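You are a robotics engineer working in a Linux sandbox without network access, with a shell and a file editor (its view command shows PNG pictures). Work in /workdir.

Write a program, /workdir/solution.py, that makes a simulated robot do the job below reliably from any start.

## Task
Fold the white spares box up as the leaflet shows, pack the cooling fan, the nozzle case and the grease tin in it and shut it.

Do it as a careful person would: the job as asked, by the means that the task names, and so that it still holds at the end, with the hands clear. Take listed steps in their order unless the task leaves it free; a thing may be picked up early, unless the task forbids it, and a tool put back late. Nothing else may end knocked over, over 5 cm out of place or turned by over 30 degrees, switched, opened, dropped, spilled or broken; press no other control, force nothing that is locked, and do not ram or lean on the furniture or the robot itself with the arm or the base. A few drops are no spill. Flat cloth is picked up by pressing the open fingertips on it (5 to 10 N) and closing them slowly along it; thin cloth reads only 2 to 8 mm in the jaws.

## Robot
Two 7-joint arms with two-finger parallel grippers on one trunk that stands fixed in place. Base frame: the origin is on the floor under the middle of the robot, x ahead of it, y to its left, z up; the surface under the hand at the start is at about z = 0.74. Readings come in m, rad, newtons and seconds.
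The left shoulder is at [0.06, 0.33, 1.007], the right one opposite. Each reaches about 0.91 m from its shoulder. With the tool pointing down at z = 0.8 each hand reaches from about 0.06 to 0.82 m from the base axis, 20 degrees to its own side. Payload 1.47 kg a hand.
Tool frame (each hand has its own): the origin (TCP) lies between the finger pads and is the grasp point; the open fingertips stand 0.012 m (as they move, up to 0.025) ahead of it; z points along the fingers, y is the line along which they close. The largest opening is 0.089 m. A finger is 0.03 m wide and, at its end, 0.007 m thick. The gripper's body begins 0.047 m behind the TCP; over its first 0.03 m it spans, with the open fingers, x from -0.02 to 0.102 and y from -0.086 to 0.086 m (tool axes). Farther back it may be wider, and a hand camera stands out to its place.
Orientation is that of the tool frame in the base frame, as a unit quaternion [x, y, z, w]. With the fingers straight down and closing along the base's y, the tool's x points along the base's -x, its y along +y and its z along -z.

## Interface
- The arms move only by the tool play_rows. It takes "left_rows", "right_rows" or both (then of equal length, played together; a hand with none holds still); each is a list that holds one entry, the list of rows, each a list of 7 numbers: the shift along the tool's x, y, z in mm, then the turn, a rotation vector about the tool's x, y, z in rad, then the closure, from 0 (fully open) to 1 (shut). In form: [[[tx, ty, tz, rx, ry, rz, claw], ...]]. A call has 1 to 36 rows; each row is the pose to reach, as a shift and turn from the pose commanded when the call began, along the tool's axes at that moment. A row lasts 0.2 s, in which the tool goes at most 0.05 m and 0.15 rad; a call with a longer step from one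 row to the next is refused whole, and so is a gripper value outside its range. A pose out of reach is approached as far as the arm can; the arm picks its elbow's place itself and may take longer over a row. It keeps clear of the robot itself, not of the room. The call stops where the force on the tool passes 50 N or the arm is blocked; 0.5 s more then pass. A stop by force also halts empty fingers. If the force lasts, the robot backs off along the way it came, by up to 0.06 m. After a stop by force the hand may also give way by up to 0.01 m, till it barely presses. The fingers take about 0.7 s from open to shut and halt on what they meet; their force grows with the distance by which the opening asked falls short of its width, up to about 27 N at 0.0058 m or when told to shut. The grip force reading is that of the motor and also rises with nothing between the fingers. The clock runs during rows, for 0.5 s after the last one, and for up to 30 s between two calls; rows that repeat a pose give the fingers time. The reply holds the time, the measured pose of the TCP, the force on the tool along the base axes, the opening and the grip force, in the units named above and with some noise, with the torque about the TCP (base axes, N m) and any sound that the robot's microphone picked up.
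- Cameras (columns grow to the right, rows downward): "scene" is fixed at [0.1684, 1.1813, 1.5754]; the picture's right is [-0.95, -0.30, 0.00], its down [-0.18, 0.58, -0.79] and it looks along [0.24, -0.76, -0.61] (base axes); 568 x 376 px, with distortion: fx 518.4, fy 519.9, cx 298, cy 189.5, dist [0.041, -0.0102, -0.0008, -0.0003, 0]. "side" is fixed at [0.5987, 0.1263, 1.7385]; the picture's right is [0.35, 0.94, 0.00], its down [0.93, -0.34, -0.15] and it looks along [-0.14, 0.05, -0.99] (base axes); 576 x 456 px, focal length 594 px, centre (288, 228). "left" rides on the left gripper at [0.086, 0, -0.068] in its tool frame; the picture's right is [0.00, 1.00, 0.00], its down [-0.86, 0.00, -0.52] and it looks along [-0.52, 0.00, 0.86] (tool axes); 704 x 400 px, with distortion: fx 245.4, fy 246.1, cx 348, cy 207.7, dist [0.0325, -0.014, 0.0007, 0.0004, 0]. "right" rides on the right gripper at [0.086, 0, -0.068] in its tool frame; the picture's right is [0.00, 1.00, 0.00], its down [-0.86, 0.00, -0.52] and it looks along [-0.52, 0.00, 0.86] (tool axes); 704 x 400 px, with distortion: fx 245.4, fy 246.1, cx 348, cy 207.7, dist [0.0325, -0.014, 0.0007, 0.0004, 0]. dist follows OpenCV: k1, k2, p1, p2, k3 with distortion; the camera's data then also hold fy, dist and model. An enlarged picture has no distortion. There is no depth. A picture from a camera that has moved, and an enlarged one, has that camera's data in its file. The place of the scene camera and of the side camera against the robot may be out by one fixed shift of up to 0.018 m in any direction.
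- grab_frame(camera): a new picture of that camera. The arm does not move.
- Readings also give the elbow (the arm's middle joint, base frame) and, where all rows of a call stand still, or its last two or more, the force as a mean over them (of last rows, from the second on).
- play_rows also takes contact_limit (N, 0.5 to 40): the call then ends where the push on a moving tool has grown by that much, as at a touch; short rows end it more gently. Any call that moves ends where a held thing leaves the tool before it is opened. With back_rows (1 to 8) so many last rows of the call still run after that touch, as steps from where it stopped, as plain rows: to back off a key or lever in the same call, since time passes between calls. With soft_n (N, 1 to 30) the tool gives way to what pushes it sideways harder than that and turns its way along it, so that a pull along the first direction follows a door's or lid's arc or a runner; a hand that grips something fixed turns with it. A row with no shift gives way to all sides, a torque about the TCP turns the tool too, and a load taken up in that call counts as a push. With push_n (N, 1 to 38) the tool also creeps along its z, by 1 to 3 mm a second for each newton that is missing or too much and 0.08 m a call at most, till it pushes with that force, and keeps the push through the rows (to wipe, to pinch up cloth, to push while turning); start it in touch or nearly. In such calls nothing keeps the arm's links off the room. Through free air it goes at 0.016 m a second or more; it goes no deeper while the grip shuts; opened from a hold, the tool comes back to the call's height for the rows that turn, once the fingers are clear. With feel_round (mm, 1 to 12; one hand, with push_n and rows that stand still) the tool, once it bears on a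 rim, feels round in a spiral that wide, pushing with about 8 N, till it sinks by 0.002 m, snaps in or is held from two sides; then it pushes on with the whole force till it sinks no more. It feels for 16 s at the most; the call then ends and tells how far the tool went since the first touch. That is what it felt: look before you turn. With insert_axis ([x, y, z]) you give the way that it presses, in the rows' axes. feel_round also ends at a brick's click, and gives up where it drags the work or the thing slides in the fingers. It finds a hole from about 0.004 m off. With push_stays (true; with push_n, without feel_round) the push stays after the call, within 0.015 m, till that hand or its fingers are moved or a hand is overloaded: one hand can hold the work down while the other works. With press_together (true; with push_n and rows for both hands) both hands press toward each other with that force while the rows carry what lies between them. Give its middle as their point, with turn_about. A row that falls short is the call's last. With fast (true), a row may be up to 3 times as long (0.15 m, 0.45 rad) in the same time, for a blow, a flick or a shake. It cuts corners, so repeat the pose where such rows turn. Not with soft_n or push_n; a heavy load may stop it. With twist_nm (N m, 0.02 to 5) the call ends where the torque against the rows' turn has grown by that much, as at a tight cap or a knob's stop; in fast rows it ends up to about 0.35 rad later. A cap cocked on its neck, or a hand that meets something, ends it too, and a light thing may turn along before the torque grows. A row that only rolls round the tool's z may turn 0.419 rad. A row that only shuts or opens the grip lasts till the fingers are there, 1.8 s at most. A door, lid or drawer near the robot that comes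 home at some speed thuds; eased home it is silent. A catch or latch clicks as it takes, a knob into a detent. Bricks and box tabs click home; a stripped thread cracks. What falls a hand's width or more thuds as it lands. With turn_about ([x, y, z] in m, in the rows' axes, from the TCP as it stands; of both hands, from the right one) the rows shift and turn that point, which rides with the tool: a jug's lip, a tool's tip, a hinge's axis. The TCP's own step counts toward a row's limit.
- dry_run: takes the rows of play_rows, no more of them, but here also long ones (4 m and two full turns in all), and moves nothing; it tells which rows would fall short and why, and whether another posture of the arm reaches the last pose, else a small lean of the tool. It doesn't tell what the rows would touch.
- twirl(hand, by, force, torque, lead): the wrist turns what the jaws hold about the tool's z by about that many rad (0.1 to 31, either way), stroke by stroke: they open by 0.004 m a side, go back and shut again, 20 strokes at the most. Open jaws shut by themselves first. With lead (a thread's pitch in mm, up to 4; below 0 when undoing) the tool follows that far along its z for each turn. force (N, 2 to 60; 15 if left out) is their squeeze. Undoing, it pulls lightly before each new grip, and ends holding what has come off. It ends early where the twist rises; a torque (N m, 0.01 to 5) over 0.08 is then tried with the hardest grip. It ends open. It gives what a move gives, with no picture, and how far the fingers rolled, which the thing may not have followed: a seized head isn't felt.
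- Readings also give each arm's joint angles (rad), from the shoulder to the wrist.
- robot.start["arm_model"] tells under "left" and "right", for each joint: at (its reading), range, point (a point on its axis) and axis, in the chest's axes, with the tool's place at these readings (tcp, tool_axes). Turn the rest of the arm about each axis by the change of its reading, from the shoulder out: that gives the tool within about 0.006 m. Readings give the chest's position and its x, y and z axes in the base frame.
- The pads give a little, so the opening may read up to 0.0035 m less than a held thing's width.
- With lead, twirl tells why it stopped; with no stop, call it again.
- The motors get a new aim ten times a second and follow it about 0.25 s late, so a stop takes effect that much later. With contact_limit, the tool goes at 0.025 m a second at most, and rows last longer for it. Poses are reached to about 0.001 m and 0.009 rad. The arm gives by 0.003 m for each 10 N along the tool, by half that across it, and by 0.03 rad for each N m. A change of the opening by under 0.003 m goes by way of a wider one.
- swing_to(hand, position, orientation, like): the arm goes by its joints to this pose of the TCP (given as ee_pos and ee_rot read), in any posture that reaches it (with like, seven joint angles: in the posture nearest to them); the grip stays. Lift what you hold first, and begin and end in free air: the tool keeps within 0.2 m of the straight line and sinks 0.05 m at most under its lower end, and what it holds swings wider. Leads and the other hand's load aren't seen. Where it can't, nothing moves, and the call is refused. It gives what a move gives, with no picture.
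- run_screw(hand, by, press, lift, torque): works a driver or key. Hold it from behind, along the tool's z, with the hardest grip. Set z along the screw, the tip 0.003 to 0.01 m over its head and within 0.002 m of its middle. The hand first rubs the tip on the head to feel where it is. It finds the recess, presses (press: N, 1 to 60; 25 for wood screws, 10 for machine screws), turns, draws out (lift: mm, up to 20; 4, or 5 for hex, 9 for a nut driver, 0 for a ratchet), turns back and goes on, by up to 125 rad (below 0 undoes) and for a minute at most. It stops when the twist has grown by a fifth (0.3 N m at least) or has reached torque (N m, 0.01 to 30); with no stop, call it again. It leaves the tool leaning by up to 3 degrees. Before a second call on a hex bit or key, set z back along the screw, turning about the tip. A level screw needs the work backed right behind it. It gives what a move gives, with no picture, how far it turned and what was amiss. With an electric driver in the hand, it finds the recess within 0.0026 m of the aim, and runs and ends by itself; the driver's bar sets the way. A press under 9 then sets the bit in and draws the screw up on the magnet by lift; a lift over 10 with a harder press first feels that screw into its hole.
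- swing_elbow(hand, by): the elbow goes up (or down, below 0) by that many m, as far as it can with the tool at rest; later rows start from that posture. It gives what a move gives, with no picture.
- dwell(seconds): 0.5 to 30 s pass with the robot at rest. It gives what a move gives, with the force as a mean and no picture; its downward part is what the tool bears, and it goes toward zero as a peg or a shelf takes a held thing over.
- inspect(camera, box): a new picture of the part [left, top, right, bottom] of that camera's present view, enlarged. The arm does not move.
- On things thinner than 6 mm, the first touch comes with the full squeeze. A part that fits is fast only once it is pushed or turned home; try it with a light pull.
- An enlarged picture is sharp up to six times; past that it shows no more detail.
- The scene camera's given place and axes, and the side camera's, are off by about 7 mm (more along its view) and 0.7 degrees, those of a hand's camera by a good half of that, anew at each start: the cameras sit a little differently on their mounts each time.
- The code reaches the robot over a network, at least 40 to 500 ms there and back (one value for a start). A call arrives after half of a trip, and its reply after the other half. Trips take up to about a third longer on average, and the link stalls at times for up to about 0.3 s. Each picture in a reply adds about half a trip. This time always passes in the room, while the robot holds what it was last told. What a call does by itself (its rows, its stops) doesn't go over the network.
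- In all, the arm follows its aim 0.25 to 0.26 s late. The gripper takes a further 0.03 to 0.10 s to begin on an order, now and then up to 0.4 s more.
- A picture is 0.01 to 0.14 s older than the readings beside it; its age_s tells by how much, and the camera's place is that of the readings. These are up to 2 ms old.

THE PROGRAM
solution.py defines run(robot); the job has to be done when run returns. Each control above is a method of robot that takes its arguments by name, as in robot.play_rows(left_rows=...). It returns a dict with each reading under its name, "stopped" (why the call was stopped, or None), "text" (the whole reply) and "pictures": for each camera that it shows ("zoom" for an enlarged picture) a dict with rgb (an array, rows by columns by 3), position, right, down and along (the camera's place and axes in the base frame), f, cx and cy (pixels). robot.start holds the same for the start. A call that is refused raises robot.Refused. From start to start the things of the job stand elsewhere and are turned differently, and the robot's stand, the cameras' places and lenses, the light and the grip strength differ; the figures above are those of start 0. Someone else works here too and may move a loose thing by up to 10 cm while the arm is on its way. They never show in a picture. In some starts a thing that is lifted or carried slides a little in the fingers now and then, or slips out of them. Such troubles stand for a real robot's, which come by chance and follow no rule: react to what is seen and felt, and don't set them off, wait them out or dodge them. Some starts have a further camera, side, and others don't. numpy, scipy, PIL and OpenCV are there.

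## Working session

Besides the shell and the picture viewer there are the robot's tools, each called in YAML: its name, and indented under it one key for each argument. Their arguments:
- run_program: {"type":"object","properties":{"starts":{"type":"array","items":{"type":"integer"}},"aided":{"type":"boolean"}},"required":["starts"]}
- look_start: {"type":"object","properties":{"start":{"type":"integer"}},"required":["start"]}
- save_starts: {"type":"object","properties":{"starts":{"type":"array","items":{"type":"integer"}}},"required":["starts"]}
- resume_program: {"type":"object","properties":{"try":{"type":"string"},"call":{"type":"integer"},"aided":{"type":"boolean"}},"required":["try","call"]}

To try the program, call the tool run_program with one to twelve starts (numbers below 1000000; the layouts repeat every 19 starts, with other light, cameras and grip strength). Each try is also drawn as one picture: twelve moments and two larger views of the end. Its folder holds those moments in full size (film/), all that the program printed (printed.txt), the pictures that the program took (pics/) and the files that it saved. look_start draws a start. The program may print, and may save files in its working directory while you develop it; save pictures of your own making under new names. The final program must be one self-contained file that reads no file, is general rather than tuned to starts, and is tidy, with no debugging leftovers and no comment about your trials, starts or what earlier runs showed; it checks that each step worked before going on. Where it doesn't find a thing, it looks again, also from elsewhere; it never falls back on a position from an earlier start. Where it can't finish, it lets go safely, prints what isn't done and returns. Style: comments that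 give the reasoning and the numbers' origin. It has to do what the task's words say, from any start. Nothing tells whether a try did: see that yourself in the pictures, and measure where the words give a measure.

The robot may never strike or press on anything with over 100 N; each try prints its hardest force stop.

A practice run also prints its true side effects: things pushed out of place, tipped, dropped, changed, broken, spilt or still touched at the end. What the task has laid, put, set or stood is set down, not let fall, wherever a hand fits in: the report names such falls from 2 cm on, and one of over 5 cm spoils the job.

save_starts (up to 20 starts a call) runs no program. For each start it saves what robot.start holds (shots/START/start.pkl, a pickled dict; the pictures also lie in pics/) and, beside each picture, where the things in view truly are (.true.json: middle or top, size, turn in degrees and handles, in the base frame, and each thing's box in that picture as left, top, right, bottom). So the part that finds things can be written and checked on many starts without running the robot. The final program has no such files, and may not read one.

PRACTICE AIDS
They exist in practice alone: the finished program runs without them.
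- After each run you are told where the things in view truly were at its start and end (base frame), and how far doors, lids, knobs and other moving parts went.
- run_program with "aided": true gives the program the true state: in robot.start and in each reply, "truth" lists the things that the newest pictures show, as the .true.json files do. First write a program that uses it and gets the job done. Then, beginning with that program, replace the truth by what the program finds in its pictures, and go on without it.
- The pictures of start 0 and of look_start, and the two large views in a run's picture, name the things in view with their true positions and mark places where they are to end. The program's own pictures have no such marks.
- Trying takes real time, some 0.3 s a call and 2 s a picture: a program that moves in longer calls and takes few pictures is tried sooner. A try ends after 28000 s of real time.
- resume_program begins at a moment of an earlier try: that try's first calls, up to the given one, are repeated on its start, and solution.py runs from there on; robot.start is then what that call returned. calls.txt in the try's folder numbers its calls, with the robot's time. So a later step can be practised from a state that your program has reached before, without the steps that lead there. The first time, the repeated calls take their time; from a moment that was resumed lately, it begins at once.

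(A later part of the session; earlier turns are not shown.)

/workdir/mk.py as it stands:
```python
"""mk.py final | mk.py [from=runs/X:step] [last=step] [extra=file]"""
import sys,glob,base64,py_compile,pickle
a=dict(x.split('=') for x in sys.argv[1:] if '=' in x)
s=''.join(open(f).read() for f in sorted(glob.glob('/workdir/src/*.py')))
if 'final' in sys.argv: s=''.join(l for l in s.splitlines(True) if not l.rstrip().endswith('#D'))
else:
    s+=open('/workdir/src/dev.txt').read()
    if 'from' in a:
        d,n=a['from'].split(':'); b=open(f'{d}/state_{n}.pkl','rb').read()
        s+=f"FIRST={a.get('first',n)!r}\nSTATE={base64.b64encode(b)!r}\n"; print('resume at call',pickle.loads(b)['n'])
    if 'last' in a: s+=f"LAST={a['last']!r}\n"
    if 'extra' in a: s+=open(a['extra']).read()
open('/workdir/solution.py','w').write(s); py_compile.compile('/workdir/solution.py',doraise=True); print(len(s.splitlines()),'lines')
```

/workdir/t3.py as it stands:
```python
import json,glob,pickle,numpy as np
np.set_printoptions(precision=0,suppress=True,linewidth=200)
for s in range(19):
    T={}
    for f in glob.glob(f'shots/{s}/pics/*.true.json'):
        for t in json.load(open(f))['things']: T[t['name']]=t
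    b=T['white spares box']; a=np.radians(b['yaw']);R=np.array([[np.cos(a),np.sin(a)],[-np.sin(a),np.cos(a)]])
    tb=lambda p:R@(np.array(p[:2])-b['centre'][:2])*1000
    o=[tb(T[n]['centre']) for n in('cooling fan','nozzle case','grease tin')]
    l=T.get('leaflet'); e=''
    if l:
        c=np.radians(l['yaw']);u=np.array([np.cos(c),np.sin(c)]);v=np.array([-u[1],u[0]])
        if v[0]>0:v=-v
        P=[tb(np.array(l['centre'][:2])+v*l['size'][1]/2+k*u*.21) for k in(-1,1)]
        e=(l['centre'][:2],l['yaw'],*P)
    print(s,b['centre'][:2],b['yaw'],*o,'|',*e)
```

```bash
cd /workdir; cat src/j_job.py
```

```text
# ---------------------------------------------------------------------------------------------
# The job. Folded card springs back to about 0.55 of the most that it was bent (0.6 if it was held
# there a while), so what has to stand square is folded nearly flat first.
# ---------------------------------------------------------------------------------------------
HIGH = TABLE + 350  # the fingertips clear the leaflet
LOCKED = ('front wall', 'wall top', 'inner wall')


class Job:
    def __init__(self, robot):
        self.rig = Rig(robot)
        self.left, self.right = self.rig.left, self.rig.right
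        self.box = self.room = self.holder = None
        self.spares, self.packed, self.locked = {}, {}, False

    # ----- looking -----

    def park(self, arm):
        arm.travel(shift(320, 470 * arm.sign, HIGH) @ facing(0), over=max(110.0, arm.pose[2, 3] - TABLE))

    def survey(self):
        """Three views by each hand, turned differently. They give the blank's place, the room and,
        since all six have to agree, how the cameras really sit on their mounts."""
        for arm in (self.left, self.right):
            pose = arm.pose
            pose[:3, 3] = min(pose[0, 3], 400), pose[1, 3], HIGH
            arm.go(pose)
        self.left.go(shift(y=470 - self.left.pose[1, 3]) @ self.left.pose)
        for nudge in (0, 50, -50):
            views = []
            for arm, y in ((self.right, -50 + nudge), (self.left, 200 + nudge)):
                arm.swing(shift(330, y, HIGH) @ facing(180))
                views.append(arm.view())
                arm.follow([shift(410, y, HIGH) @ facing(-90 * arm.sign), shift(500, y, HIGH) @ facing(0)])
                views.append(arm.view())
                arm.go(shift(450, y + 120 * arm.sign, HIGH) @ facing(90 * arm.sign))
                views.append(arm.view())
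                self.park(arm)
            box = Box((480, 150, 0))
            search(box, views, 320, np.arange(-180, 180, 3))
            fit(box, views, {}, (self.left.eye, self.right.eye))
            matches = fit(box, views, {}, (self.left.eye, self.right.eye))
            dev(self, 'survey', matches, self.left.eye.mount, self.right.eye.mount)  #D
            if all(good > max(60, 0.65 * seen) for good, seen in matches):
                self.box, self.room = box, Room(views, box)
                self.spares = find_spares(views, self.room, (500, -30), 390)
                return
            for arm in (self.left, self.right):
                arm.eye.mount = np.zeros(6)
        raise Trouble('the flat blank was not found')

    def look(self, arm, y=None, moved=None):
        """Finds the box anew, from above that y of it or from where the hand is. `moved` gives, for
        panels that were just worked on, the range of angles in which they are to be sought."""
        for attempt in range(3):
            if y is not None or attempt:
                spot = shift(-30 * (attempt == 2), 100 * arm.sign if y is None else y, 230 + 50 * attempt)
                arm.travel(self.box.pose @ spot @ facing(90 * arm.sign), over=200)
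            view = arm.view()
            for span in (0, 120):
                box = Box(self.box.place, self.box.angle)
                if span:
                    search(box, [view], span, np.arange(-21, 22, 3))
                fit(box, [view], self.slack(box))
                for name, (low, high) in (moved or {}).items():
                    sweep(box, view, name, np.arange(low, high + 1, 3))
                (good, seen), = fit(box, [view], self.slack(box))
                dev(self, f'look {arm.side} {y} {span} {good}/{seen}', box=box)  #D
                if good > max(50, 0.6 * seen):
                    self.box = box
                    return view
        raise Trouble('the box is not to be seen')

    def slack(self, box):
        """How many degrees each folded panel may have moved unseen."""
        return {name: 1.0 if self.locked and (name in LOCKED or 'front' in name or 'side' in name) else 4.0
                for name, angle in box.angle.items() if angle}

    def persist(self, arm, action, check, complaint, tries=4):
        """Does the action till the check finds it done."""
        for _ in range(tries):
            try:
                action()
            except Trouble as why:
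                print(f'Trying again, as {why}.')
                arm.rise(110, speed=50)
            if check():
                return
        raise Trouble(complaint)

    # ----- moving and holding the box -----

    def stage(self, poses, later=()):
        """Slides the box, a finger of each hand on it, to where there is room and reach for those poses."""
        for attempt in range(4):
            view = self.look(self.right, -150)
            self.spares.update(find_spares([view], self.room, apply(self.box.pose, (0, -230, 0)), 300))
            stage = Stage(self.box, self.room, self.spares)
            dev(self, 'ease', stage.ease(poses, self.box.place[None, :2], self.box.place[2]).min(), self.spares)  #D
            if stage.suits(poses):
                return
            inner = max((0, -45, 45), key=lambda x: min(45, self.room.on_table(apply(self.box.pose, (x, 225, 0)))))
            grips = [(self.right, holding(self.right, 25 if self.locked else -55)),
                     (self.left, holding(self.left, 225, x=inner))]
            goal = stage.best(poses, later, grips)
            dev(self, 'goal', goal)  #D
            if goal is None or attempt == 3:
                break
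            self.drag(goal, grips)
        raise Trouble('there is no room on the table to fold the box')

    def drag(self, goal, grips):
        """The rubber tips hold the card better than the table does, already at 7 N each."""
        for arm, pose in grips:
            arm.travel(self.box.pose @ shift(z=90) @ pose, 0)
        expected = self.box.place
        self.look(self.left)
        if np.abs(self.box.place - expected).max() < 10:
            for arm, pose in grips:
                arm.go(self.box.pose @ shift(z=6) @ pose, speed=100, rest=1)
                arm.go(arm.aim, rest=6, loaded=True, push=vec(0, 0, -7))
            dev(self, 'drag from', self.left.force, self.right.force)  #D
            count = int(np.abs((goal - self.box.place) / (6, 6, 1.5)).max()) + 1
            moves = [Box(place).pose @ inv(self.box.pose) for place in np.linspace(self.box.place, goal, count + 1)[1:]]
            ways = [(arm, [(move @ arm.aim, 0.0) for move in moves]) for arm, _ in grips]
            for first in range(0, count, 36):
                rows = {key: rows for arm, way in ways for key, rows in arm.rows(way[first:first + 36]).items()}
                if self.rig.call('play_rows', **rows)['stopped']:
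                    break
            dev(self, 'drag to', self.left.force, self.right.force)  #D
            self.box.place = goal.copy()
        for arm, _ in grips:
            arm.rise(60, speed=60)
        self.park(self.left)

    def hold(self, arm, y, force, other_y):
        """Pins the card to the table at that y. The other hand then looks from above `other_y`."""
        other = self.left if arm is self.right else self.right
        for _ in range(3):
            arm.travel(self.box.pose @ holding(arm, y, 110), 0)
            self.look(arm)
            arm.travel(self.box.pose @ holding(arm, y, 70), over=0)
            arm.go(self.box.pose @ holding(arm, y, 9), speed=80, rest=2)
            arm.go(arm.aim, rest=6, loaded=True, push=vec(0, 0, -force), push_stays=True)
            self.holder = arm, force
            self.brace(vec(0, 0, 0))
            self.look(other, other_y)
            miss = apply(inv(self.box.pose) @ arm.pose, tip()) - (0, y, CARD)
            dev(self, 'hold', miss, arm.force)  #D
            if np.abs(miss).max() < 12:
                return
            self.release()
        raise Trouble('the box could not be held down')

    def brace(self, side_force):
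        """The holding arm is springy (0.7 mm per N), so the card would slide before the finger took
        any load. It leans against the coming push beforehand, till it feels that force (box frame)."""
        arm, force = self.holder
        for _ in range(3):
            excess = (arm.force - self.box.pose[:3, :3] @ side_force) * (1, 1, 0)
            if np.linalg.norm(excess) < 2.5 and arm.force[2] > 0.7 * force:
                return
            arm.go(shift(*excess * 0.65) @ arm.aim, speed=20, rest=3, loaded=True, push=vec(0, 0, -force), push_stays=True)

    def release(self):
        arm, self.holder = self.holder[0], None
        arm.rise(60, speed=50)
        self.park(arm)

    # ----- folding -----

    def flick(self, arm, crease, top, force):
        """Gets a finger under a panel that lies on the table. The tip lands beside it, presses on its
        3 mm edge, takes the edge up by friction, rolls its other corner under it and lifts it to `top`."""
        box = self.box.pose
        frame, inward = box @ crease.frame, (box @ crease.frame)[:3, 0]

        def corner(pose):
            return apply(inv(frame) @ pose, tip(OPEN, -crease.side, -15))[[0, 2]]

        arm.travel(box @ crease.landing(70), OPEN, over=95)
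        arm.go(box @ crease.landing(4), speed=100, rest=1)
        arm.go(arm.aim, loaded=True, rest=4, push=vec(0, 0, -5))
        table = corner(arm.pose)[1]
        dev(self, 'landed', corner(arm.pose), frame[:3, :3].T @ arm.force)  #D
        if table > 2.5:
            raise Trouble('the finger landed on something')
        arm.go(shift(z=-1) @ arm.aim, loaded=True, rest=7, push=inward * force)
        dev(self, 'edge', corner(arm.pose), frame[:3, :3].T @ arm.force)  #D
        arm.go(shift(z=7 + 0.3 * arm.force[2]) @ arm.aim, loaded=True, speed=15, rest=1, push=inward * force)
        dev(self, 'lift', corner(arm.pose), frame[:3, :3].T @ arm.force)  #D
        roll = np.degrees(np.arcsin(np.clip((corner(arm.pose)[1] - table + 0.5) / 30, 0.1, 0.3)))
        x, z = corner(arm.aim)
        arm.follow([box @ crease.corner(x, z, 5, roll - 2, 3), box @ crease.corner(x, z + 1, 8, roll, 1),
                    box @ crease.corner(x, z + 2, 12, roll, -1)], loaded=True, push=inward * force)
        dev(self, 'roll', corner(arm.pose), frame[:3, :3].T @ arm.force)  #D
        first = np.degrees(np.arcsin(8 / crease.width))
        arm.follow([shift(*frame[:3, :3] @ (crease.edge(angle) - crease.edge(first))) @ arm.aim
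                    for angle in np.linspace(first, top, 9)[1:]], loaded=True)
        dev(self, 'up', corner(arm.pose), frame[:3, :3].T @ arm.force)  #D
        if arm.force @ inward > -1.5:
            raise Trouble('the edge slipped off the finger')
        arm.aim = shift(*inward * 0.55 * force) @ arm.pose

    def play(self, arm, way, **options):
        """Follows a way that is given in the box's frame."""
        return arm.follow([(self.box.pose @ pose, gap) for pose, gap in way], **options)

    def get_behind(self, arm, crease, angle):
        """Brings the outer finger down beside a panel that stands off the table, to below its edge."""
        arm.travel(self.box.pose @ crease.pad((-crease.width - 9, 0, max(4, crease.edge(angle)[2] - 14)), 12, OPEN)[0], OPEN)

    def fold(self, name, end, wait, least, look_y):
        """Folds a side, a wing or the lid's flap over to `end`, till it stays up by `least`."""
        arm, crease = self.left, CREASES[name]
        ears = [other for other, panel in PANELS.items() if panel.parent == name]

        def action():
            self.brace(crease.frame[:3, 0] * 3.5)
            start = self.box.angle[name]
            if start < 20:
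                self.flick(arm, crease, 45, 9)
                start = 58
            else:
                self.get_behind(arm, crease, start)
            self.play(arm, crease.arc(start, end), loaded=True, speed=50, rest=1)
            if wait:
                self.rig.call('dwell', seconds=wait)
            dev(self, 'held', (self.box.pose @ crease.frame)[:3, :3].T @ arm.force)  #D
            back = [(pose, arm.gap) for pose, _ in crease.arc(end, 75)[1:-2]]
            self.play(arm, back + [crease.pad((-25, 0, 100), 5, arm.gap)], speed=80, loaded=True)
            self.box.angle.update({name: 0.56 * end}, **dict.fromkeys(ears, -18.0))  # the floor's neighbours splay the ears

        def check():
            self.look(arm, look_y, {name: (0, 120), **dict.fromkeys(ears, (-45, 9))})
            return self.box.angle[name] >= least

        self.persist(arm, action, check, f'the {name} does not stay up', tries=5)

    def fold_ear(self, arm, s):
        """Turns an ear in past square: short of that it would jam the wall that closes over it."""
        name, side = f'{SIDES[s]} {ENDS[arm.sign]} ear', f'{SIDES[s]} side'

        def action():
            stand, start = min(self.box.angle[side], 90) - 3, min(self.box.angle[name] - 17, max(-35, self.box.angle[name] - 35))
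            way = [(on_ear(s, arm.sign, stand, angle), 0.0) for angle in np.linspace(start, 167, 16)]
            arm.travel(self.box.pose @ shift(z=60) @ way[0][0], 0)
            self.play(arm, way[:1], speed=100)
            self.play(arm, way, loaded=True, speed=80, rest=2)
            self.rig.call('dwell', seconds=15)
            dev(self, 'ear held', self.box.pose[:3, :3].T @ arm.force)  #D
            back = [(on_ear(s, arm.sign, stand, angle), 0.0) for angle in (150, 125, 100, 70)]
            self.play(arm, back + [(shift(z=85) @ back[-1][0], 0.0)], speed=100)
            self.box.angle[name] = 97.0

        def check():
            self.look(arm, 70 * arm.sign, {side: (72, 102), name: (-45, 126)})
            return self.box.angle[name] >= 89

        self.persist(arm, action, check, f'the {name} does not stay in')

    def square_side(self, s):
        """Turning its ears leans a side outward; a push from outside sets it upright again."""
        arm, name, reach = self.right, f'{SIDES[s]} side', iter((97, 101, 105))

        def action():
            arm.travel(self.box.pose @ shift(z=60) @ on_side(s, 60), 0)
            self.play(arm, [(on_side(s, 60), 0.0)], speed=100)
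            self.play(arm, [(on_side(s, angle), 0.0) for angle in (80, next(reach))], speed=40, rest=2, loaded=True)
            self.play(arm, [(on_side(s, 70), 0.0), (shift(z=65) @ on_side(s, 65), 0.0)], speed=60, loaded=True)

        def check():
            self.look(arm, -70, {name: (72, 102)})
            return self.box.angle[name] >= 86.5

        if self.box.angle[name] < 87.5:
            self.persist(arm, action, check, f'the {name} leans outward', tries=3)

    def raise_front(self):
        """Stands the front wall up against the ears and starts the two creases of its top."""
        arm, crease = self.right, CREASES['front wall']

        def action():
            self.brace(vec(0, 3, 0))
            if self.box.angle['front wall'] < 12:
                self.flick(arm, crease, 35, 7)
            else:
                self.get_behind(arm, crease, self.box.angle['front wall'])
            way = [crease.pad(crease.edge(a) * 100 / crease.width - 11 * vec(-cos(max(a, 78)), 0, sin(max(a, 78))), 12, OPEN)
                   for a in np.linspace(45, 100, 8)]
            way += [crease.pad((2 + 40 * sin(a) - 1.5 * cos(a), 0, 53 + 40 * cos(a) + 1.5 * sin(a)), 12, gap)
                    for a, gap in ((30, 70), (45, 55), (55, 45))]
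            self.play(arm, way, loaded=True, speed=60, rest=5)
            self.play(arm, [crease.pad((0, 0, 118), 12, 45)], speed=80)
            self.box.angle.update({'front wall': 47.0, 'wall top': 16.0, 'inner wall': 1.0})

        def check():
            self.look(arm, -110, {'front wall': (0, 81), 'wall top': (0, 60)})
            return self.box.angle['front wall'] > 35

        self.persist(arm, action, check, 'the front wall does not come up', tries=5)

    def tuck_in(self):
        """Rolls the inner wall over the ears and down. The inner finger leads: it stands the front
        wall up, lays the inner wall over and slides down it, while the outer finger comes to back the
        front wall. Closing the fingers then presses the three layers together."""
        arm, crease = self.right, CREASES['front wall']

        def lead(x, z, back, gap):
            return crease.pad((x, 0, z), back, gap, finger=-1)

        def over(angle):
            """On the inner wall, which has tipped from upright by `angle` round the top of the ears."""
            radius = np.interp(angle, [0, 90, 150], [34, 39, 41])
            x = np.interp(angle, [90, 150], [0, 6.5]) + radius * sin(angle) - 1.5 * cos(angle)
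            back = np.interp(angle, [60, 90, 120, 150], [40, 30, 18, 6])
            gap = 48 if angle < 100 else (x + 1.5 + np.interp(angle, [100, 120, 180], [3, 0, -1])) / cos(back)
            return lead(x, 51 + radius * cos(angle) + 1.5 * sin(angle), back, gap)

        arm.travel(self.box.pose @ lead(-95, 125, 20, 48)[0], 48)
        self.play(arm, [lead(-85, 125, 20, 48), lead(-75, 80, 40, 48)], speed=100)
        self.play(arm, [lead(-45, 72, 40, 48), lead(-14, 82, 40, 48)], speed=60, loaded=True)
        self.play(arm, [over(angle) for angle in (30, 60, 80, 95)], speed=50, loaded=True)
        dev(self, 'over 95', self.box.pose[:3, :3].T @ arm.force, arm.width)  #D
        self.play(arm, [over(angle) for angle in (110, 125, 140, 153)], speed=40, loaded=True, rest=2)
        dev(self, 'over 153', self.box.pose[:3, :3].T @ arm.force, arm.width)  #D
        try:
            for x, z, back in ((30, 11, 3), (33, 7, 0), (35, 3, 0)):
                self.play(arm, [lead(x, z, back, x + 2.5)], speed=20, loaded=True, rest=1)
                dev(self, 'down', self.box.pose[:3, :3].T @ arm.force, arm.width)  #D
                if np.linalg.norm(arm.force) > 20:
                    raise Trouble('the inner wall jams')
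            for gap in (28, 22, 16, 10, 0):
                self.play(arm, [(lead(max(gap, 9.5) - 1.5, 4.5, 0, max(gap, 9.5))[0], gap)], speed=20, loaded=True, rest=2)
                dev(self, 'close', self.box.pose[:3, :3].T @ arm.force, arm.width)  #D
            if arm.width > 12:  # wall, ear and inner wall lie 9.5 thick
                raise Trouble('the inner wall is not home')
        finally:
            arm.go(arm.aim, max(25.0, arm.width + 10), loaded=True, rest=3)
        arm.rise(95, speed=80)

    def seat(self):
        """Presses the doubled wall down till its two tabs have clicked into the floor."""
        arm, crease = self.right, CREASES['front wall']
        for y in (0, 45, -45):
            arm.travel(self.box.pose @ crease.pad((3.3, y, 72), 0, 0)[0], 0, over=95)
            self.play(arm, [crease.pad((3.3, y, 57), 0, 0)], speed=40, rest=1)
            for force in (8, 16, 25):
                arm.go(arm.aim, loaded=True, rest=5, push=vec(0, 0, -force))
            dev(self, 'seat', self.rig.clicks, apply(inv(self.box.pose) @ arm.pose, tip()))  #D
            arm.rise(95, speed=60)
            if self.rig.clicks >= 2:
                return
        raise Trouble('the tabs did not click')

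    # ----- the steps of the leaflet -----

    def fold_sides(self):
        self.stage(tray_poses(self.left, self.right), lid_poses(self.left, self.right))
        self.hold(self.right, -55, 32, 130)
        for side in SIDES.values():
            self.fold(f'{side} side', 158, 30, 82, 130)

    def fold_ears(self):
        for s in (1, -1):
            self.fold_ear(self.left, s)
        self.left.rise(150)
        self.release()
        self.hold(self.left, 35, 30, -110)
        for s in (1, -1):
            self.fold_ear(self.right, s)
            self.square_side(s)

    def lock_front(self):
        def action():
            self.rig.clicks = 0
            self.tuck_in()
            self.seat()
            self.box.angle.update(dict.fromkeys((*LOCKED, 'left front ear', 'right front ear', 'left side', 'right side'), 90.0))

        def check():
            self.look(self.right, -110, {'front wall': (30, 99)})
            return self.rig.clicks >= 2 and self.box.angle['front wall'] > 83

        self.raise_front()
        self.persist(self.right, action, check, 'the front wall does not lock', tries=3)
        self.locked = True
        self.release()

    def fold_lid(self):
        self.stage(lid_poses(self.left, self.right))
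        self.hold(self.right, 170, 30, 270)
        for side in SIDES.values():
            self.fold(f'{side} lid wing', 168, 15, 91, 270)
        self.fold('lid flap', 135, 0, 55, 270)
        self.release()
```

```bash
cd /workdir; cat src/z_run.py src/dev.txt old/c_lid.py old/dev.py; cat lib.py pv.py mont.py
```

```text
def run(robot):
    job = Job(robot)
    steps = [('finding the blank', job.survey), ('folding the sides up', job.fold_sides),
             ('turning the ears in', job.fold_ears), ('locking the front wall', job.lock_front),
             ('folding the wings and the flap', job.fold_lid)]
    steps = dev_start(job, steps)  #D
    try:
        while steps:
            dev_save(job, steps[0][1].__name__)  #D
            steps[0][1]()
            steps.pop(0)
        print('The box is folded, packed and shut.')
    except Trouble as why:
        print(f'Stopped, as {why}. Not done: {", ".join(name for name, _ in steps)}.')
    dev_save(job, 'end')  #D

# ---- development aids ----
import pickle, base64, json
np.set_printoptions(precision=1, suppress=True, linewidth=250)
TRUTH = {}; FRESH = set(); NCALL = [0]; LOG = []; FIRST = LAST = STATE = None
def short(n): return ''.join(w[0] for w in n.split())
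def log(*a):
    with open('log.txt', 'a') as f: print(*a, file=f)
def dev_call(rig, name, args, reply):
    NCALL[0] += 1; FRESH.clear()
    for t in reply.get('truth', []) or []:
        n = t['name'].replace('white spares box', '').strip(); TRUTH[n] = t; FRESH.add(n)
    if reply.get('stopped'): log('   STOP', reply['stopped'][:150])
    for l in reply['text'].split('\n'):
        if any(k in l for k in ('heard', 'short', 'left the', 'slip')) and not l.startswith('truth'): log('   TEXT', l[:170])
def dev(job, tag, *a, box=None):
    s = ''
    if box is not None:
        T = TRUTH.get('')
        s = str(box.place) + (' err ' + str(box.place - [T['centre'][0] * 1000, T['centre'][1] * 1000, T['yaw']]) if T else '')
        s += ' ' + ' '.join('%s %.0f' % (short(n), v) + ('/%.0f' % TRUTH[n]['now'] if n in FRESH else '') for n, v in box.angle.items() if v or (n in FRESH and abs(TRUTH[n].get('now', 0)) > 2))
    elif FRESH:
        new = {n: round(TRUTH[n]['now']) for n in FRESH if 'now' in TRUTH[n]}
        s = ' '.join('%s=%d' % (short(n), v) for n, v in sorted(new.items()) if abs(v - OLD.get(n, 0)) >= 2)
        OLD.update({n: v for n, v in new.items() if abs(v - OLD.get(n, 0)) >= 2})
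    log('%d t%.0f' % (NCALL[0], job.rig.last['clock']), tag, *[round(float(x), 2) if isinstance(x, float) else x for x in a], s)
OLD = {}
def dev_save(job, name):
    d = dict(box=job.box and (job.box.place, job.box.angle), room=job.room and job.room.__dict__, spares=job.spares, packed=job.packed, locked=job.locked,
             holder=job.holder and (job.holder[0].side, job.holder[1]), arms={a.side: (a.aim, a.gap, a.eye.__dict__) for a in (job.left, job.right)}, n=NCALL[0])
    pickle.dump(d, open('state_%s.pkl' % name, 'wb')); log('=====', name, 'call', NCALL[0], 't', job.rig.last['clock'], job.left.reading('joint angles'), job.right.reading('joint angles'))
def dev_start(job, steps):
    names = [s[1].__name__ for s in steps]
    if STATE:
        d = pickle.loads(base64.b64decode(STATE)); job.box = Box(*d['box']); job.room = Room.__new__(Room); job.room.__dict__ = d['room']
        job.spares, job.packed, job.locked = d['spares'], d['packed'], d['locked']; NCALL[0] = d['n']
        job.holder = d['holder'] and (getattr(job, d['holder'][0]), d['holder'][1])
        for s, (aim, gap, eye) in d['arms'].items(): a = getattr(job, s); a.aim, a.gap, a.eye.__dict__ = aim, gap, eye
    return steps[names.index(FIRST) if FIRST else 0:names.index(LAST) + 1 if LAST else None]

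def lid_rep(g, box, tag):
    L, R = g.left, g.right
    b = g.box()
    print(tag, 'L', apply(inv(box) @ L.pose, tip(L.width, 1))[1:], (box[:3, :3].T @ L.force)[1:], 'R', apply(inv(box) @ R.pose, tip(0, 0, -15))[1:], (box[:3, :3].T @ R.force)[1:],
          [round(g.ang(n)) for n in ('back wall', 'lid', 'lid flap', 'left back ear')], (inv(box) @ b)[:2, 3], g.T['']['tilt'])


def back_up(g):
    L, R = g.left, g.right
    rep = lambda tag: lid_rep(g, box, tag)
    hold(R, g.box(), 0, 25, 25)
    box = g.box()
    def grip(rise, flap, gap=0, along=14):
        radius = 202.5 - 1.5 * min(1, rise / 20)
        lean = 90 - flap - rise
        point = vec(0, 81.5 + radius * cos(rise) + along * sin(lean), 1.5 + radius * sin(rise) + along * cos(lean))
        return (box @ put(point, facing(0, lean, 90), tip(gap)), gap)
    L.follow([grip(0, 78, 45, 70), grip(0, 78, 45)], speed=100)
    L.follow([grip(0, 78)], rest=4, loaded=True)
    L.follow([grip(a, 78 - a * 0.3) for a in range(10, 56, 9)], speed=80, loaded=True, rest=5); rep('up')
    L.follow([grip(40, 66), grip(28, 66)], speed=80, loaded=True)
    L.follow([grip(28, 66, 50), grip(28, 66, 50, 75)], speed=80, loaded=True); rep('free')
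    P = lambda y, z, lean: (box @ put((0, y, z), facing(0, lean, 90), tip()), 0)
    L.follow([P(330, 160, 20), P(330, 30, 45), P(255, 28, 45)], speed=120); rep('under')
    L.follow([P(81.5 + 180 * cos(a), 1.5 + 180 * sin(a), np.interp(a, [40, 80], [45, 35])) for a in range(20, 101, 10)], speed=100, loaded=True); rep('upright')
    if g.ang('back wall') < 70: raise Trouble('low')
    g.call('dwell', seconds=20)
    L.follow([P(81.5 + 180 * cos(a), 1.5 + 180 * sin(a), 40) for a in range(90, 34, -11)], speed=100, loaded=True); rep('back')
    R.go(shift(z=35) @ R.pose, speed=50); R.go(shift(0, -60, 90) @ R.pose)


def pack(g):
    R = g.right
    for name, at, w, extra in (('nozzle case', (-40, 0), 46, 0), ('cooling fan', (40, -28), 50, 0), ('grease tin', (40, 33), 45, 0)):
        t = g.T[name]; c = np.array(t['centre']) * 1000
        period = 180 if name == 'nozzle case' else 90
        yaw = (t['yaw'] + 90 + period / 2) % period - period / 2 - 90
        P = lambda z, gap: (put((c[0], c[1], 740 + z), facing(yaw), tip(w)), gap)
        R.swing(P(110, 0)[0]); R.follow([P(60, w + 22), P(5, w + 22)], speed=100)
        R.follow([P(5, 0)], loaded=True, rest=3)
        R.follow([P(95, 0)], speed=120, rest=3); print(name, R.width, R.force)
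        box = g.box()
        Q = lambda z, gap: (box @ put((*at, z), facing(-90), tip(w)), gap)
        R.follow([Q(95, 0), Q(14, 0)], speed=120)
        R.follow([Q(5, 0)], speed=20, contact_limit=3); print(apply(inv(box) @ R.pose, tip(w)), R.force)
        R.go(R.pose, w + 9, rest=3); R.go(shift(z=90) @ R.pose, speed=100)


def close_lid(g):
    L, R = g.left, g.right
    rep = lambda tag: lid_rep(g, box, tag)
    box = g.box()
    G = lambda y, z, lean=20: (box @ put((0, y, z), facing(-90, lean, -90), tip(0, 0, -15)), 0)
    R.follow([G(-120, 110, 30), G(-100, 44, 30), G(-83.5, 44, 30)], speed=100)
    B = lambda y, z, lean: (box @ put((0, y, z), facing(0, lean, 90), tip(OPEN, 1)), OPEN)
    L.follow([B(81.5 + 180 * cos(a), 1.5 + 180 * sin(a), np.interp(a, [40, 90], [55, 40])) for a in range(35, 101, 13)], speed=100); rep('upright')
    def on_lid(gape, r=86):
        lean = np.interp(gape, [24, 75], [27, 40])
        return B(81.5 - r * cos(gape) + 3 * sin(gape), 51 + r * sin(gape) + 3 * cos(gape), lean)
    L.follow([on_lid(75, 125), on_lid(70)], speed=80, loaded=True); rep('slid')
    L.follow([on_lid(a) for a in (60, 50, 40)], speed=60, loaded=True); rep('40')
    L.follow([on_lid(a) for a in (32, 24)], speed=40, loaded=True); rep('24')
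    def on_flap(gape, bend, at=28):
        e = bend - gape
        return G(81.5 - 153 * cos(gape) - at * cos(e) - 1.5 * sin(e), 51 + 153 * sin(gape) - at * sin(e) + 1.5 * cos(e))
    R.follow([G(-105, 50, 30), G(-110, 112), on_flap(24, 50), on_flap(24, 66)], speed=80); rep('touch')
    R.follow([on_flap(24, 85), on_flap(24, 100)], speed=30, loaded=True); rep('100')
    R.follow([on_flap(23, 118)], speed=30, loaded=True); rep('118')
    R.follow([on_flap(18, 118)], speed=30, loaded=True); rep('down')
    R.follow([on_flap(13.5, 116)], speed=30, loaded=True); rep('down')
    g.pic('right')
    y, z = apply(inv(box) @ L.aim, tip(OPEN, 1))[1:]
    L.follow([B(y, 51 + 80 * np.tan(np.radians(9)) + 2, 24)], speed=30, loaded=True); rep('B down')
    R.follow([G(-100, 62), G(-100, 105)], speed=60); rep('R out')
    L.follow([shift(0, 20, 80) @ L.pose], speed=60); rep('L off')
    R.follow([G(-40, 105, 0), G(-40, 56, 0)], speed=40); rep('R down')
    R.go(R.aim, rest=5, loaded=True, push=vec(0, 0, -6), push_stays=True); rep('R press')
    g.call('dwell', seconds=30); rep('held')
    R.follow([shift(z=60) @ R.pose], speed=30); rep('R off')
    g.call('dwell', seconds=10); rep('rest')
    g.pic('right'); g.pic('left')

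# ---- development aids ----
np.set_printoptions(precision=1,suppress=True,linewidth=200)
class Dev(Rig):
    def __init__(s,robot):
        s.T={}; Rig.__init__(s,robot); s.take(robot.start)
    def take(s,r):
        for t in r.get('truth',[]) or []: s.T[t['name'].replace('white spares box','').strip()]=t
    def call(s,name,**a):
        r=Rig.call(s,name,**a); s.take(r)
        if r.get('stopped') and 'contact_limit' not in a: print('  STOP',r['stopped'][:110])
        for l in r['text'].split('\n'):
            if any(k in l for k in('click','thud','crack','fell short','falls short')) and not l.startswith('truth'): print('  TEXT',l[:140])
        return r
    def box(s):
        t=s.T['']; return shift(t['centre'][0]*1000,t['centre'][1]*1000,740)@turn('z',t['yaw'])
    def ang(s,n): return s.T.get(n,{}).get('now',-99)
    def angles(s,tag=''):
        print(tag,'t=%.0f'%s.last['clock'],{''.join(w[0] for w in k.split()):round(t['now']) for k,t in s.T.items() if 'now' in t and abs(t['now'])>0.6},[round(v*1000) for v in s.T['']['centre']],s.T['']['yaw'],s.T['']['tilt'],end=' ')
    def see(s):
        for c in('scene','side'):
            try: s.call('grab_frame',camera=c)
            except s.robot.Refused: pass
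    def pic(s,cam,at=None,half=100):
        if at is None: return s.call('grab_frame',camera=cam)
        c=s.robot.start.get('pictures',{}).get(cam) or s.call('grab_frame',camera=cam)['pictures'][cam]
        d=apply(s.box(),at)/1000-c['position']; z=d@c['along']; u=c['cx']+c['f']*(d@c['right'])/z; v=c['cy']+c['f']*(d@c['down'])/z; k=c['f']*half/1000/z
        H,W=c['rgb'].shape[:2]
        return s.call('inspect',camera=cam,box=[int(max(0,u-k*W/H)),int(max(0,v-k)),int(min(W,u+k*W/H)),int(min(H,v+k))])
    def show(s,arm,frame,q,tag='',*names):
        print(tag,apply(inv(frame)@arm.pose,q),'F',frame[:3,:3].T@arm.force,[s.ang(n) for n in names],'w%.1f'%arm.width,s.T['']['centre'][:2],s.T['']['yaw'])
def hold(arm,box,x,y,force=30,gap=0,brace=(0,0,0)):
    att=facing(0,30,90*arm.sign); q=tip(gap)
    arm.swing(box@put((x,y,120),att,q))
    arm.go(box@put((x,y,9),att,q),gap,rest=2)
    arm.go(arm.aim,rest=6,loaded=True,push=vec(0,0,-force),push_stays=True)
    brace_(arm,force,brace)
def brace_(arm,force,brace):
    for k in range(2):
        d=(arm.force-brace)*[1,1,0]
        if np.linalg.norm(d)<1.5: break
        arm.go(shift(*d*0.7)@arm.aim,speed=20,rest=3,loaded=True,push=vec(0,0,-force),push_stays=True)
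        print('   brace',d,arm.force)
import glob,json,time
exec(''.join(open(f).read() for f in sorted(glob.glob('/workdir/src/[a-i]_*.py'))))
from pv import load
np.set_printoptions(precision=1,suppress=True,linewidth=200)
def survey(d,eyes=None):
    eyes=eyes or {'left':Eye(),'right':Eye()}
    fs=[f for f in sorted(glob.glob(d+'/pics/*.png')) if '000_' not in f and ('left' in f or 'right' in f)][:6]
    return [View(load(f),eyes[f.split('_')[-1][:-4]]) for f in fs],eyes,fs
def overlay(box,view,f,k=2):
    im=cv2.undistort(load(f)['rgb'],view.lens,load(f)['dist'])[...,::-1]
    im=cv2.resize(im,None,fx=k,fy=k,interpolation=cv2.INTER_CUBIC)
    p,m,px,n=outline_in(box,view,list(PANELS)); o=edge_offsets(view,px,n,2)
    for q,e in zip(px,o): cv2.circle(im,tuple(np.int32(((q+.5)*k-.5)*16)),16,(0,255,0) if abs(e)<1 else (0,0,255),-1,cv2.LINE_AA,4)
    return im
def fine(T):
    "box place from all pivots and centres of flat panels"
    ref={'back wall':(0,81.5,0,106.25),'lid':(0,131,0,207.5),'front wall':(0,-81.5,0,-106.25),'wall top':(0,-131,0,-134.25),'left side':(-91.5,0,-116.25,0),'right side':(91.5,0,116.25,0),'lid flap':(0,284,0,304.7)}
    A=[(0,0)];B=[T['']['centre'][:2]]
    for n,r in ref.items():
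        if n in T and abs(T[n]['now'])<1: A+=[r[:2],r[2:]];B+=[T[n]['pivot'][:2],T[n]['centre'][:2]]
    A=np.array(A);B=np.array(B)*1000;a=A-A.mean(0);b=B-B.mean(0)
    y=np.degrees(np.arctan2(np.sum(a[:,0]*b[:,1]-a[:,1]*b[:,0]),np.sum(a*b))) if len(A)>3 else T['']['yaw']
    return np.r_[B.mean(0)-turn('z',y)[:2,:2]@A.mean(0),y]
import json,numpy as np,cv2
from PIL import Image
def load(f):
    f=f[:-4] if f.endswith('.png') else f
    d=json.load(open(f+'.json')); d={k:(np.array(v) if isinstance(v,list) else v) for k,v in d.items()}
    d['rgb']=np.array(Image.open(f+'.png').convert('RGB')); return d
def proj(c,P):
    P=np.asarray(P,float)-c['position']; z=P@c['along']; x=P@c['right']/z; y=P@c['down']/z
    if 'dist' in c:
        k1,k2,p1,p2,k3=c['dist']; r2=x*x+y*y; g=1+k1*r2+k2*r2*r2+k3*r2**3
        x,y=x*g+2*p1*x*y+p2*(r2+2*x*x),y*g+p1*(r2+2*y*y)+2*p2*x*y
    return np.stack([c['cx']+c['f']*x,c['cy']+c.get('fy',c['f'])*y],-1)
import sys
from PIL import Image, ImageDraw
# usage: mont.py out cols scale files...
out,cols,sc=sys.argv[1],int(sys.argv[2]),float(sys.argv[3]); fs=sys.argv[4:]
ims=[Image.open(f).convert('RGB') for f in fs]
w=int(max(i.width for i in ims)*sc);h=int(max(i.height for i in ims)*sc)
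W=Image.new('RGB',(w*cols,h*((len(ims)+cols-1)//cols)))
for k,(im,f) in enumerate(zip(ims,fs)):
    im=im.resize((int(im.width*sc),int(im.height*sc)),Image.LANCZOS); ImageDraw.Draw(im).text((3,3),f.split('/')[-1][:-4],fill=(255,0,0))
    W.paste(im,((k%cols)*w,(k//cols)*h))
W.save(out)
```

```bash
cd /workdir; python mk.py; python t3.py 2>/dev/null | head -30; ls runs | tail -12
```

```text
1196 lines
0 [0.535, 0.269] 14.0 [-137. -232.] [-201. -326.] [ -32. -343.] |
1 [0.416, 0.174] -18.0 [ 241. -170.] [  75. -284.] [  -9. -359.] |
2 [0.405, 0.212] 21.0 [-233. -158.] [ -24. -362.] [-169. -237.] | [0.695, 0.239] -100.0 [306. 151.] [  90. -209.]
3 [0.534, 0.033] 8.0 [   6. -252.] [-155. -189.] [ 173. -164.] |
4 [0.469, 0.116] 38.0 [-199. -122.] [-144. -258.] [   8. -265.] |
5 [0.569, -0.021] -1.0 [-179. -212.] [ 126. -237.] [-107. -266.] |
6 [0.409, 0.208] 7.0 [-174. -291.] [ -48. -258.] [ 110. -342.] |
7 [0.358, 0.106] -19.0 [  59. -264.] [ 197. -249.] [ 252. -133.] |
8 [0.446, -0.035] 3.0 [-102. -236.] [ -11. -257.] [ 172. -274.] |
9 [0.387, 0.178] -4.0 [ -32. -324.] [  82. -295.] [ 151. -210.] | [0.737, 0.184] -86.0 [224. 225.] [ 282. -191.]
10 [0.481, 0.195] -12.0 [ -66. -248.] [ 183. -274.] [  77. -276.] |
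11 [0.421, 0.008] 1.0 [  24. -226.] [-111. -227.] [ 196. -169.] | [0.703, 0.144] -89.0 [188. 341.] [188. -79.]
12 [0.482, 0.215] 0.0 [-196. -386.] [-170. -304.] [  45. -343.] |
13 [0.37, 0.273] -36.0 [ 115. -315.] [ 348. -208.] [ 200. -198.] | [0.742, 0.233] -95.0 [134. 317.] [350. -43.]
14 [0.462, 0.122] -5.0 [-169. -207.] [  63. -274.] [ -79. -285.] | [0.737, 0.273] -99.0 [179. 391.] [150. -28.]
15 [0.355, 0.133] -4.0 [ -29. -297.] [ 165. -226.] [239. -86.] | [0.671, 0.297] -82.0 [166. 371.] [253. -40.]
16 [0.371, 0.209] 17.0 [-177. -333.] [ -36. -324.] [-189. -205.] | [0.695, 0.274] -76.0 [243. 182.] [ 221. -237.]
17 [0.4, 0.061] 17.0 [ -60. -310.] [  73. -255.] [-143. -155.] |
18 [0.49, 0.075] 5.0 [ -63. -246.] [ 237. -141.] [ 163. -183.] | [0.886, 0.295] -96.0 [359. 409.] [279.  -3.]
039_start11
040_start11
041_start11
042_start11
043_start11
044_start11
045_start0
045_start1
045_start2
045_start3
045_start4
045_start5
```

run_program:
  starts: [11]
  aided: true

```text
start 11: the program ran to its end; ended at 653 s after 222 calls; force stops 0; side effects: none; picture: runs/046_start11/film.png
truly, at the start (base frame, m): white spares box middle [0.421, 0.008, 0.741], turned 1.0 degrees; cooling fan middle [0.449, -0.218, 0.75], turned 128.0 degrees; white spares box inside top [0.421, 0.01, 0.743], turned 1.0 degrees; nozzle case middle [0.314, -0.221, 0.75], turned -115.0 degrees; grease tin middle [0.62, -0.158, 0.75], turned -40.0 degrees; white spares box back wall middle [0.42, 0.114, 0.741], turned to -0.0 degrees (shut 90.0, open 0.0); white spares box right side middle [0.538, 0.009, 0.741], turned to 0.0 degrees (shut 90.0, open 0.0); white spares box right back ear middle [0.536, 0.115, 0.741], turned to 0.0 degrees (shut 90.0, open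 0.0); white spares box lid middle [0.419, 0.215, 0.741], turned to 0.0 degrees (shut 90.0, open 0.0); white spares box front wall middle [0.423, -0.098, 0.741], turned to -0.0 degrees (shut 90.0, open 0.0); white spares box left side middle [0.305, 0.007, 0.741], turned to 0.0 degrees (shut 90.0, open 0.0); white spares box left back ear middle [0.304, 0.113, 0.741], turned to 0.0 degrees (shut 90.0, open 0.0); leaflet middle [0.703, 0.144, 0.873], turned -89.0 degrees; white spares box right lid wing middle [0.525, 0.219, 0.741], turned to 0.0 degrees (shut 90.0, open 0.0); white spares box right front ear middle [0.539, -0.098, 0.741], turned to -0.0 degrees (shut 90.0, open 0.0); white spares box wall top middle [0.423, -0.126, 0.741], turned to -0.0 degrees (shut 90.0, open 0.0)
truly, at the end (base frame, m): white spares box middle [0.413, 0.02, 0.742], turned -1.0 degrees; cooling fan middle [0.449, -0.218, 0.75], turned 128.0 degrees; white spares box inside top [0.413, 0.021, 0.743], turned -1.0 degrees; nozzle case middle [0.314, -0.221, 0.75], turned -115.0 degrees; grease tin middle [0.62, -0.158, 0.75], turned -40.0 degrees; white spares box lid flap middle [0.418, 0.311, 0.76], turned to 68.6 degrees (shut 90.0, open 0.0); white spares box right lid wing middle [0.501, 0.228, 0.76], turned to 100.1 degrees (shut 90.0, open 0.0); white spares box left lid wing middle [0.331, 0.232, 0.76], turned to 94.6 degrees (shut 90.0, open 0.0); white spares box lid middle [0.417, 0.227, 0.741], turned to 0.0 degrees (shut 90.0, open 0.0); white spares box back wall middle [0.415, 0.126, 0.742], turned to -0.0 degrees (shut 90.0, open 0.0); white spares box right back ear middle [0.478, 0.093, 0.766], turned to 97.3 degrees (shut 90.0, open 0.0); white spares box left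 back ear middle [0.35, 0.096, 0.766], turned to 96.6 degrees (shut 90.0, open 0.0); leaflet middle [0.703, 0.144, 0.873], turned -89.0 degrees; white spares box right side middle [0.504, 0.018, 0.766], turned to 89.9 degrees (shut 90.0, open 0.0); white spares box left side middle [0.321, 0.021, 0.766], turned to 90.4 degrees (shut 90.0, open 0.0); white spares box wall top middle [0.411, -0.059, 0.791], turned to 90.5 degrees (shut 90.0, open 0.0)
truly, parts that move: white spares box back wall turns from 90 (shut) to 0 (open) degrees: -0 at the start, -0.2 to 0.3 on the way, -0 at the end; white spares box right side turns from 90 (shut) to 0 (open) degrees: 0 at the start, 0 to 146.6 on the way, 89.9 at the end; white spares box right back ear turns from 90 (shut) to 0 (open) degrees: 0 at the start, -27.9 to 163.4 on the way, 97.3 at the end; white spares box lid turns from 90 (shut) to 0 (open) degrees: 0 at the start, -0.3 to 0.2 on the way, 0 at the end; white spares box front wall turns from 90 (shut) to 0 (open) degrees: -0 at the start, -0 to 90.9 on the way, 89.4 at the end; white spares box left side turns from 90 (shut) to 0 (open) degrees: 0 at the start, 0 to 148.5 on the way, 90.4 at the end; white spares box left back ear turns from 90 (shut) to 0 (open) degrees: 0 at the start, -36 to 161.6 on the way, 96.6 at the end; white spares box right lid wing turns from 90 (shut) to 0 (open) degrees: 0 at the start, 0 to 166.7 on the way, 100.1 at the end
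Trying again, as the edge slipped off the finger.
The box is folded, packed and shut.
```

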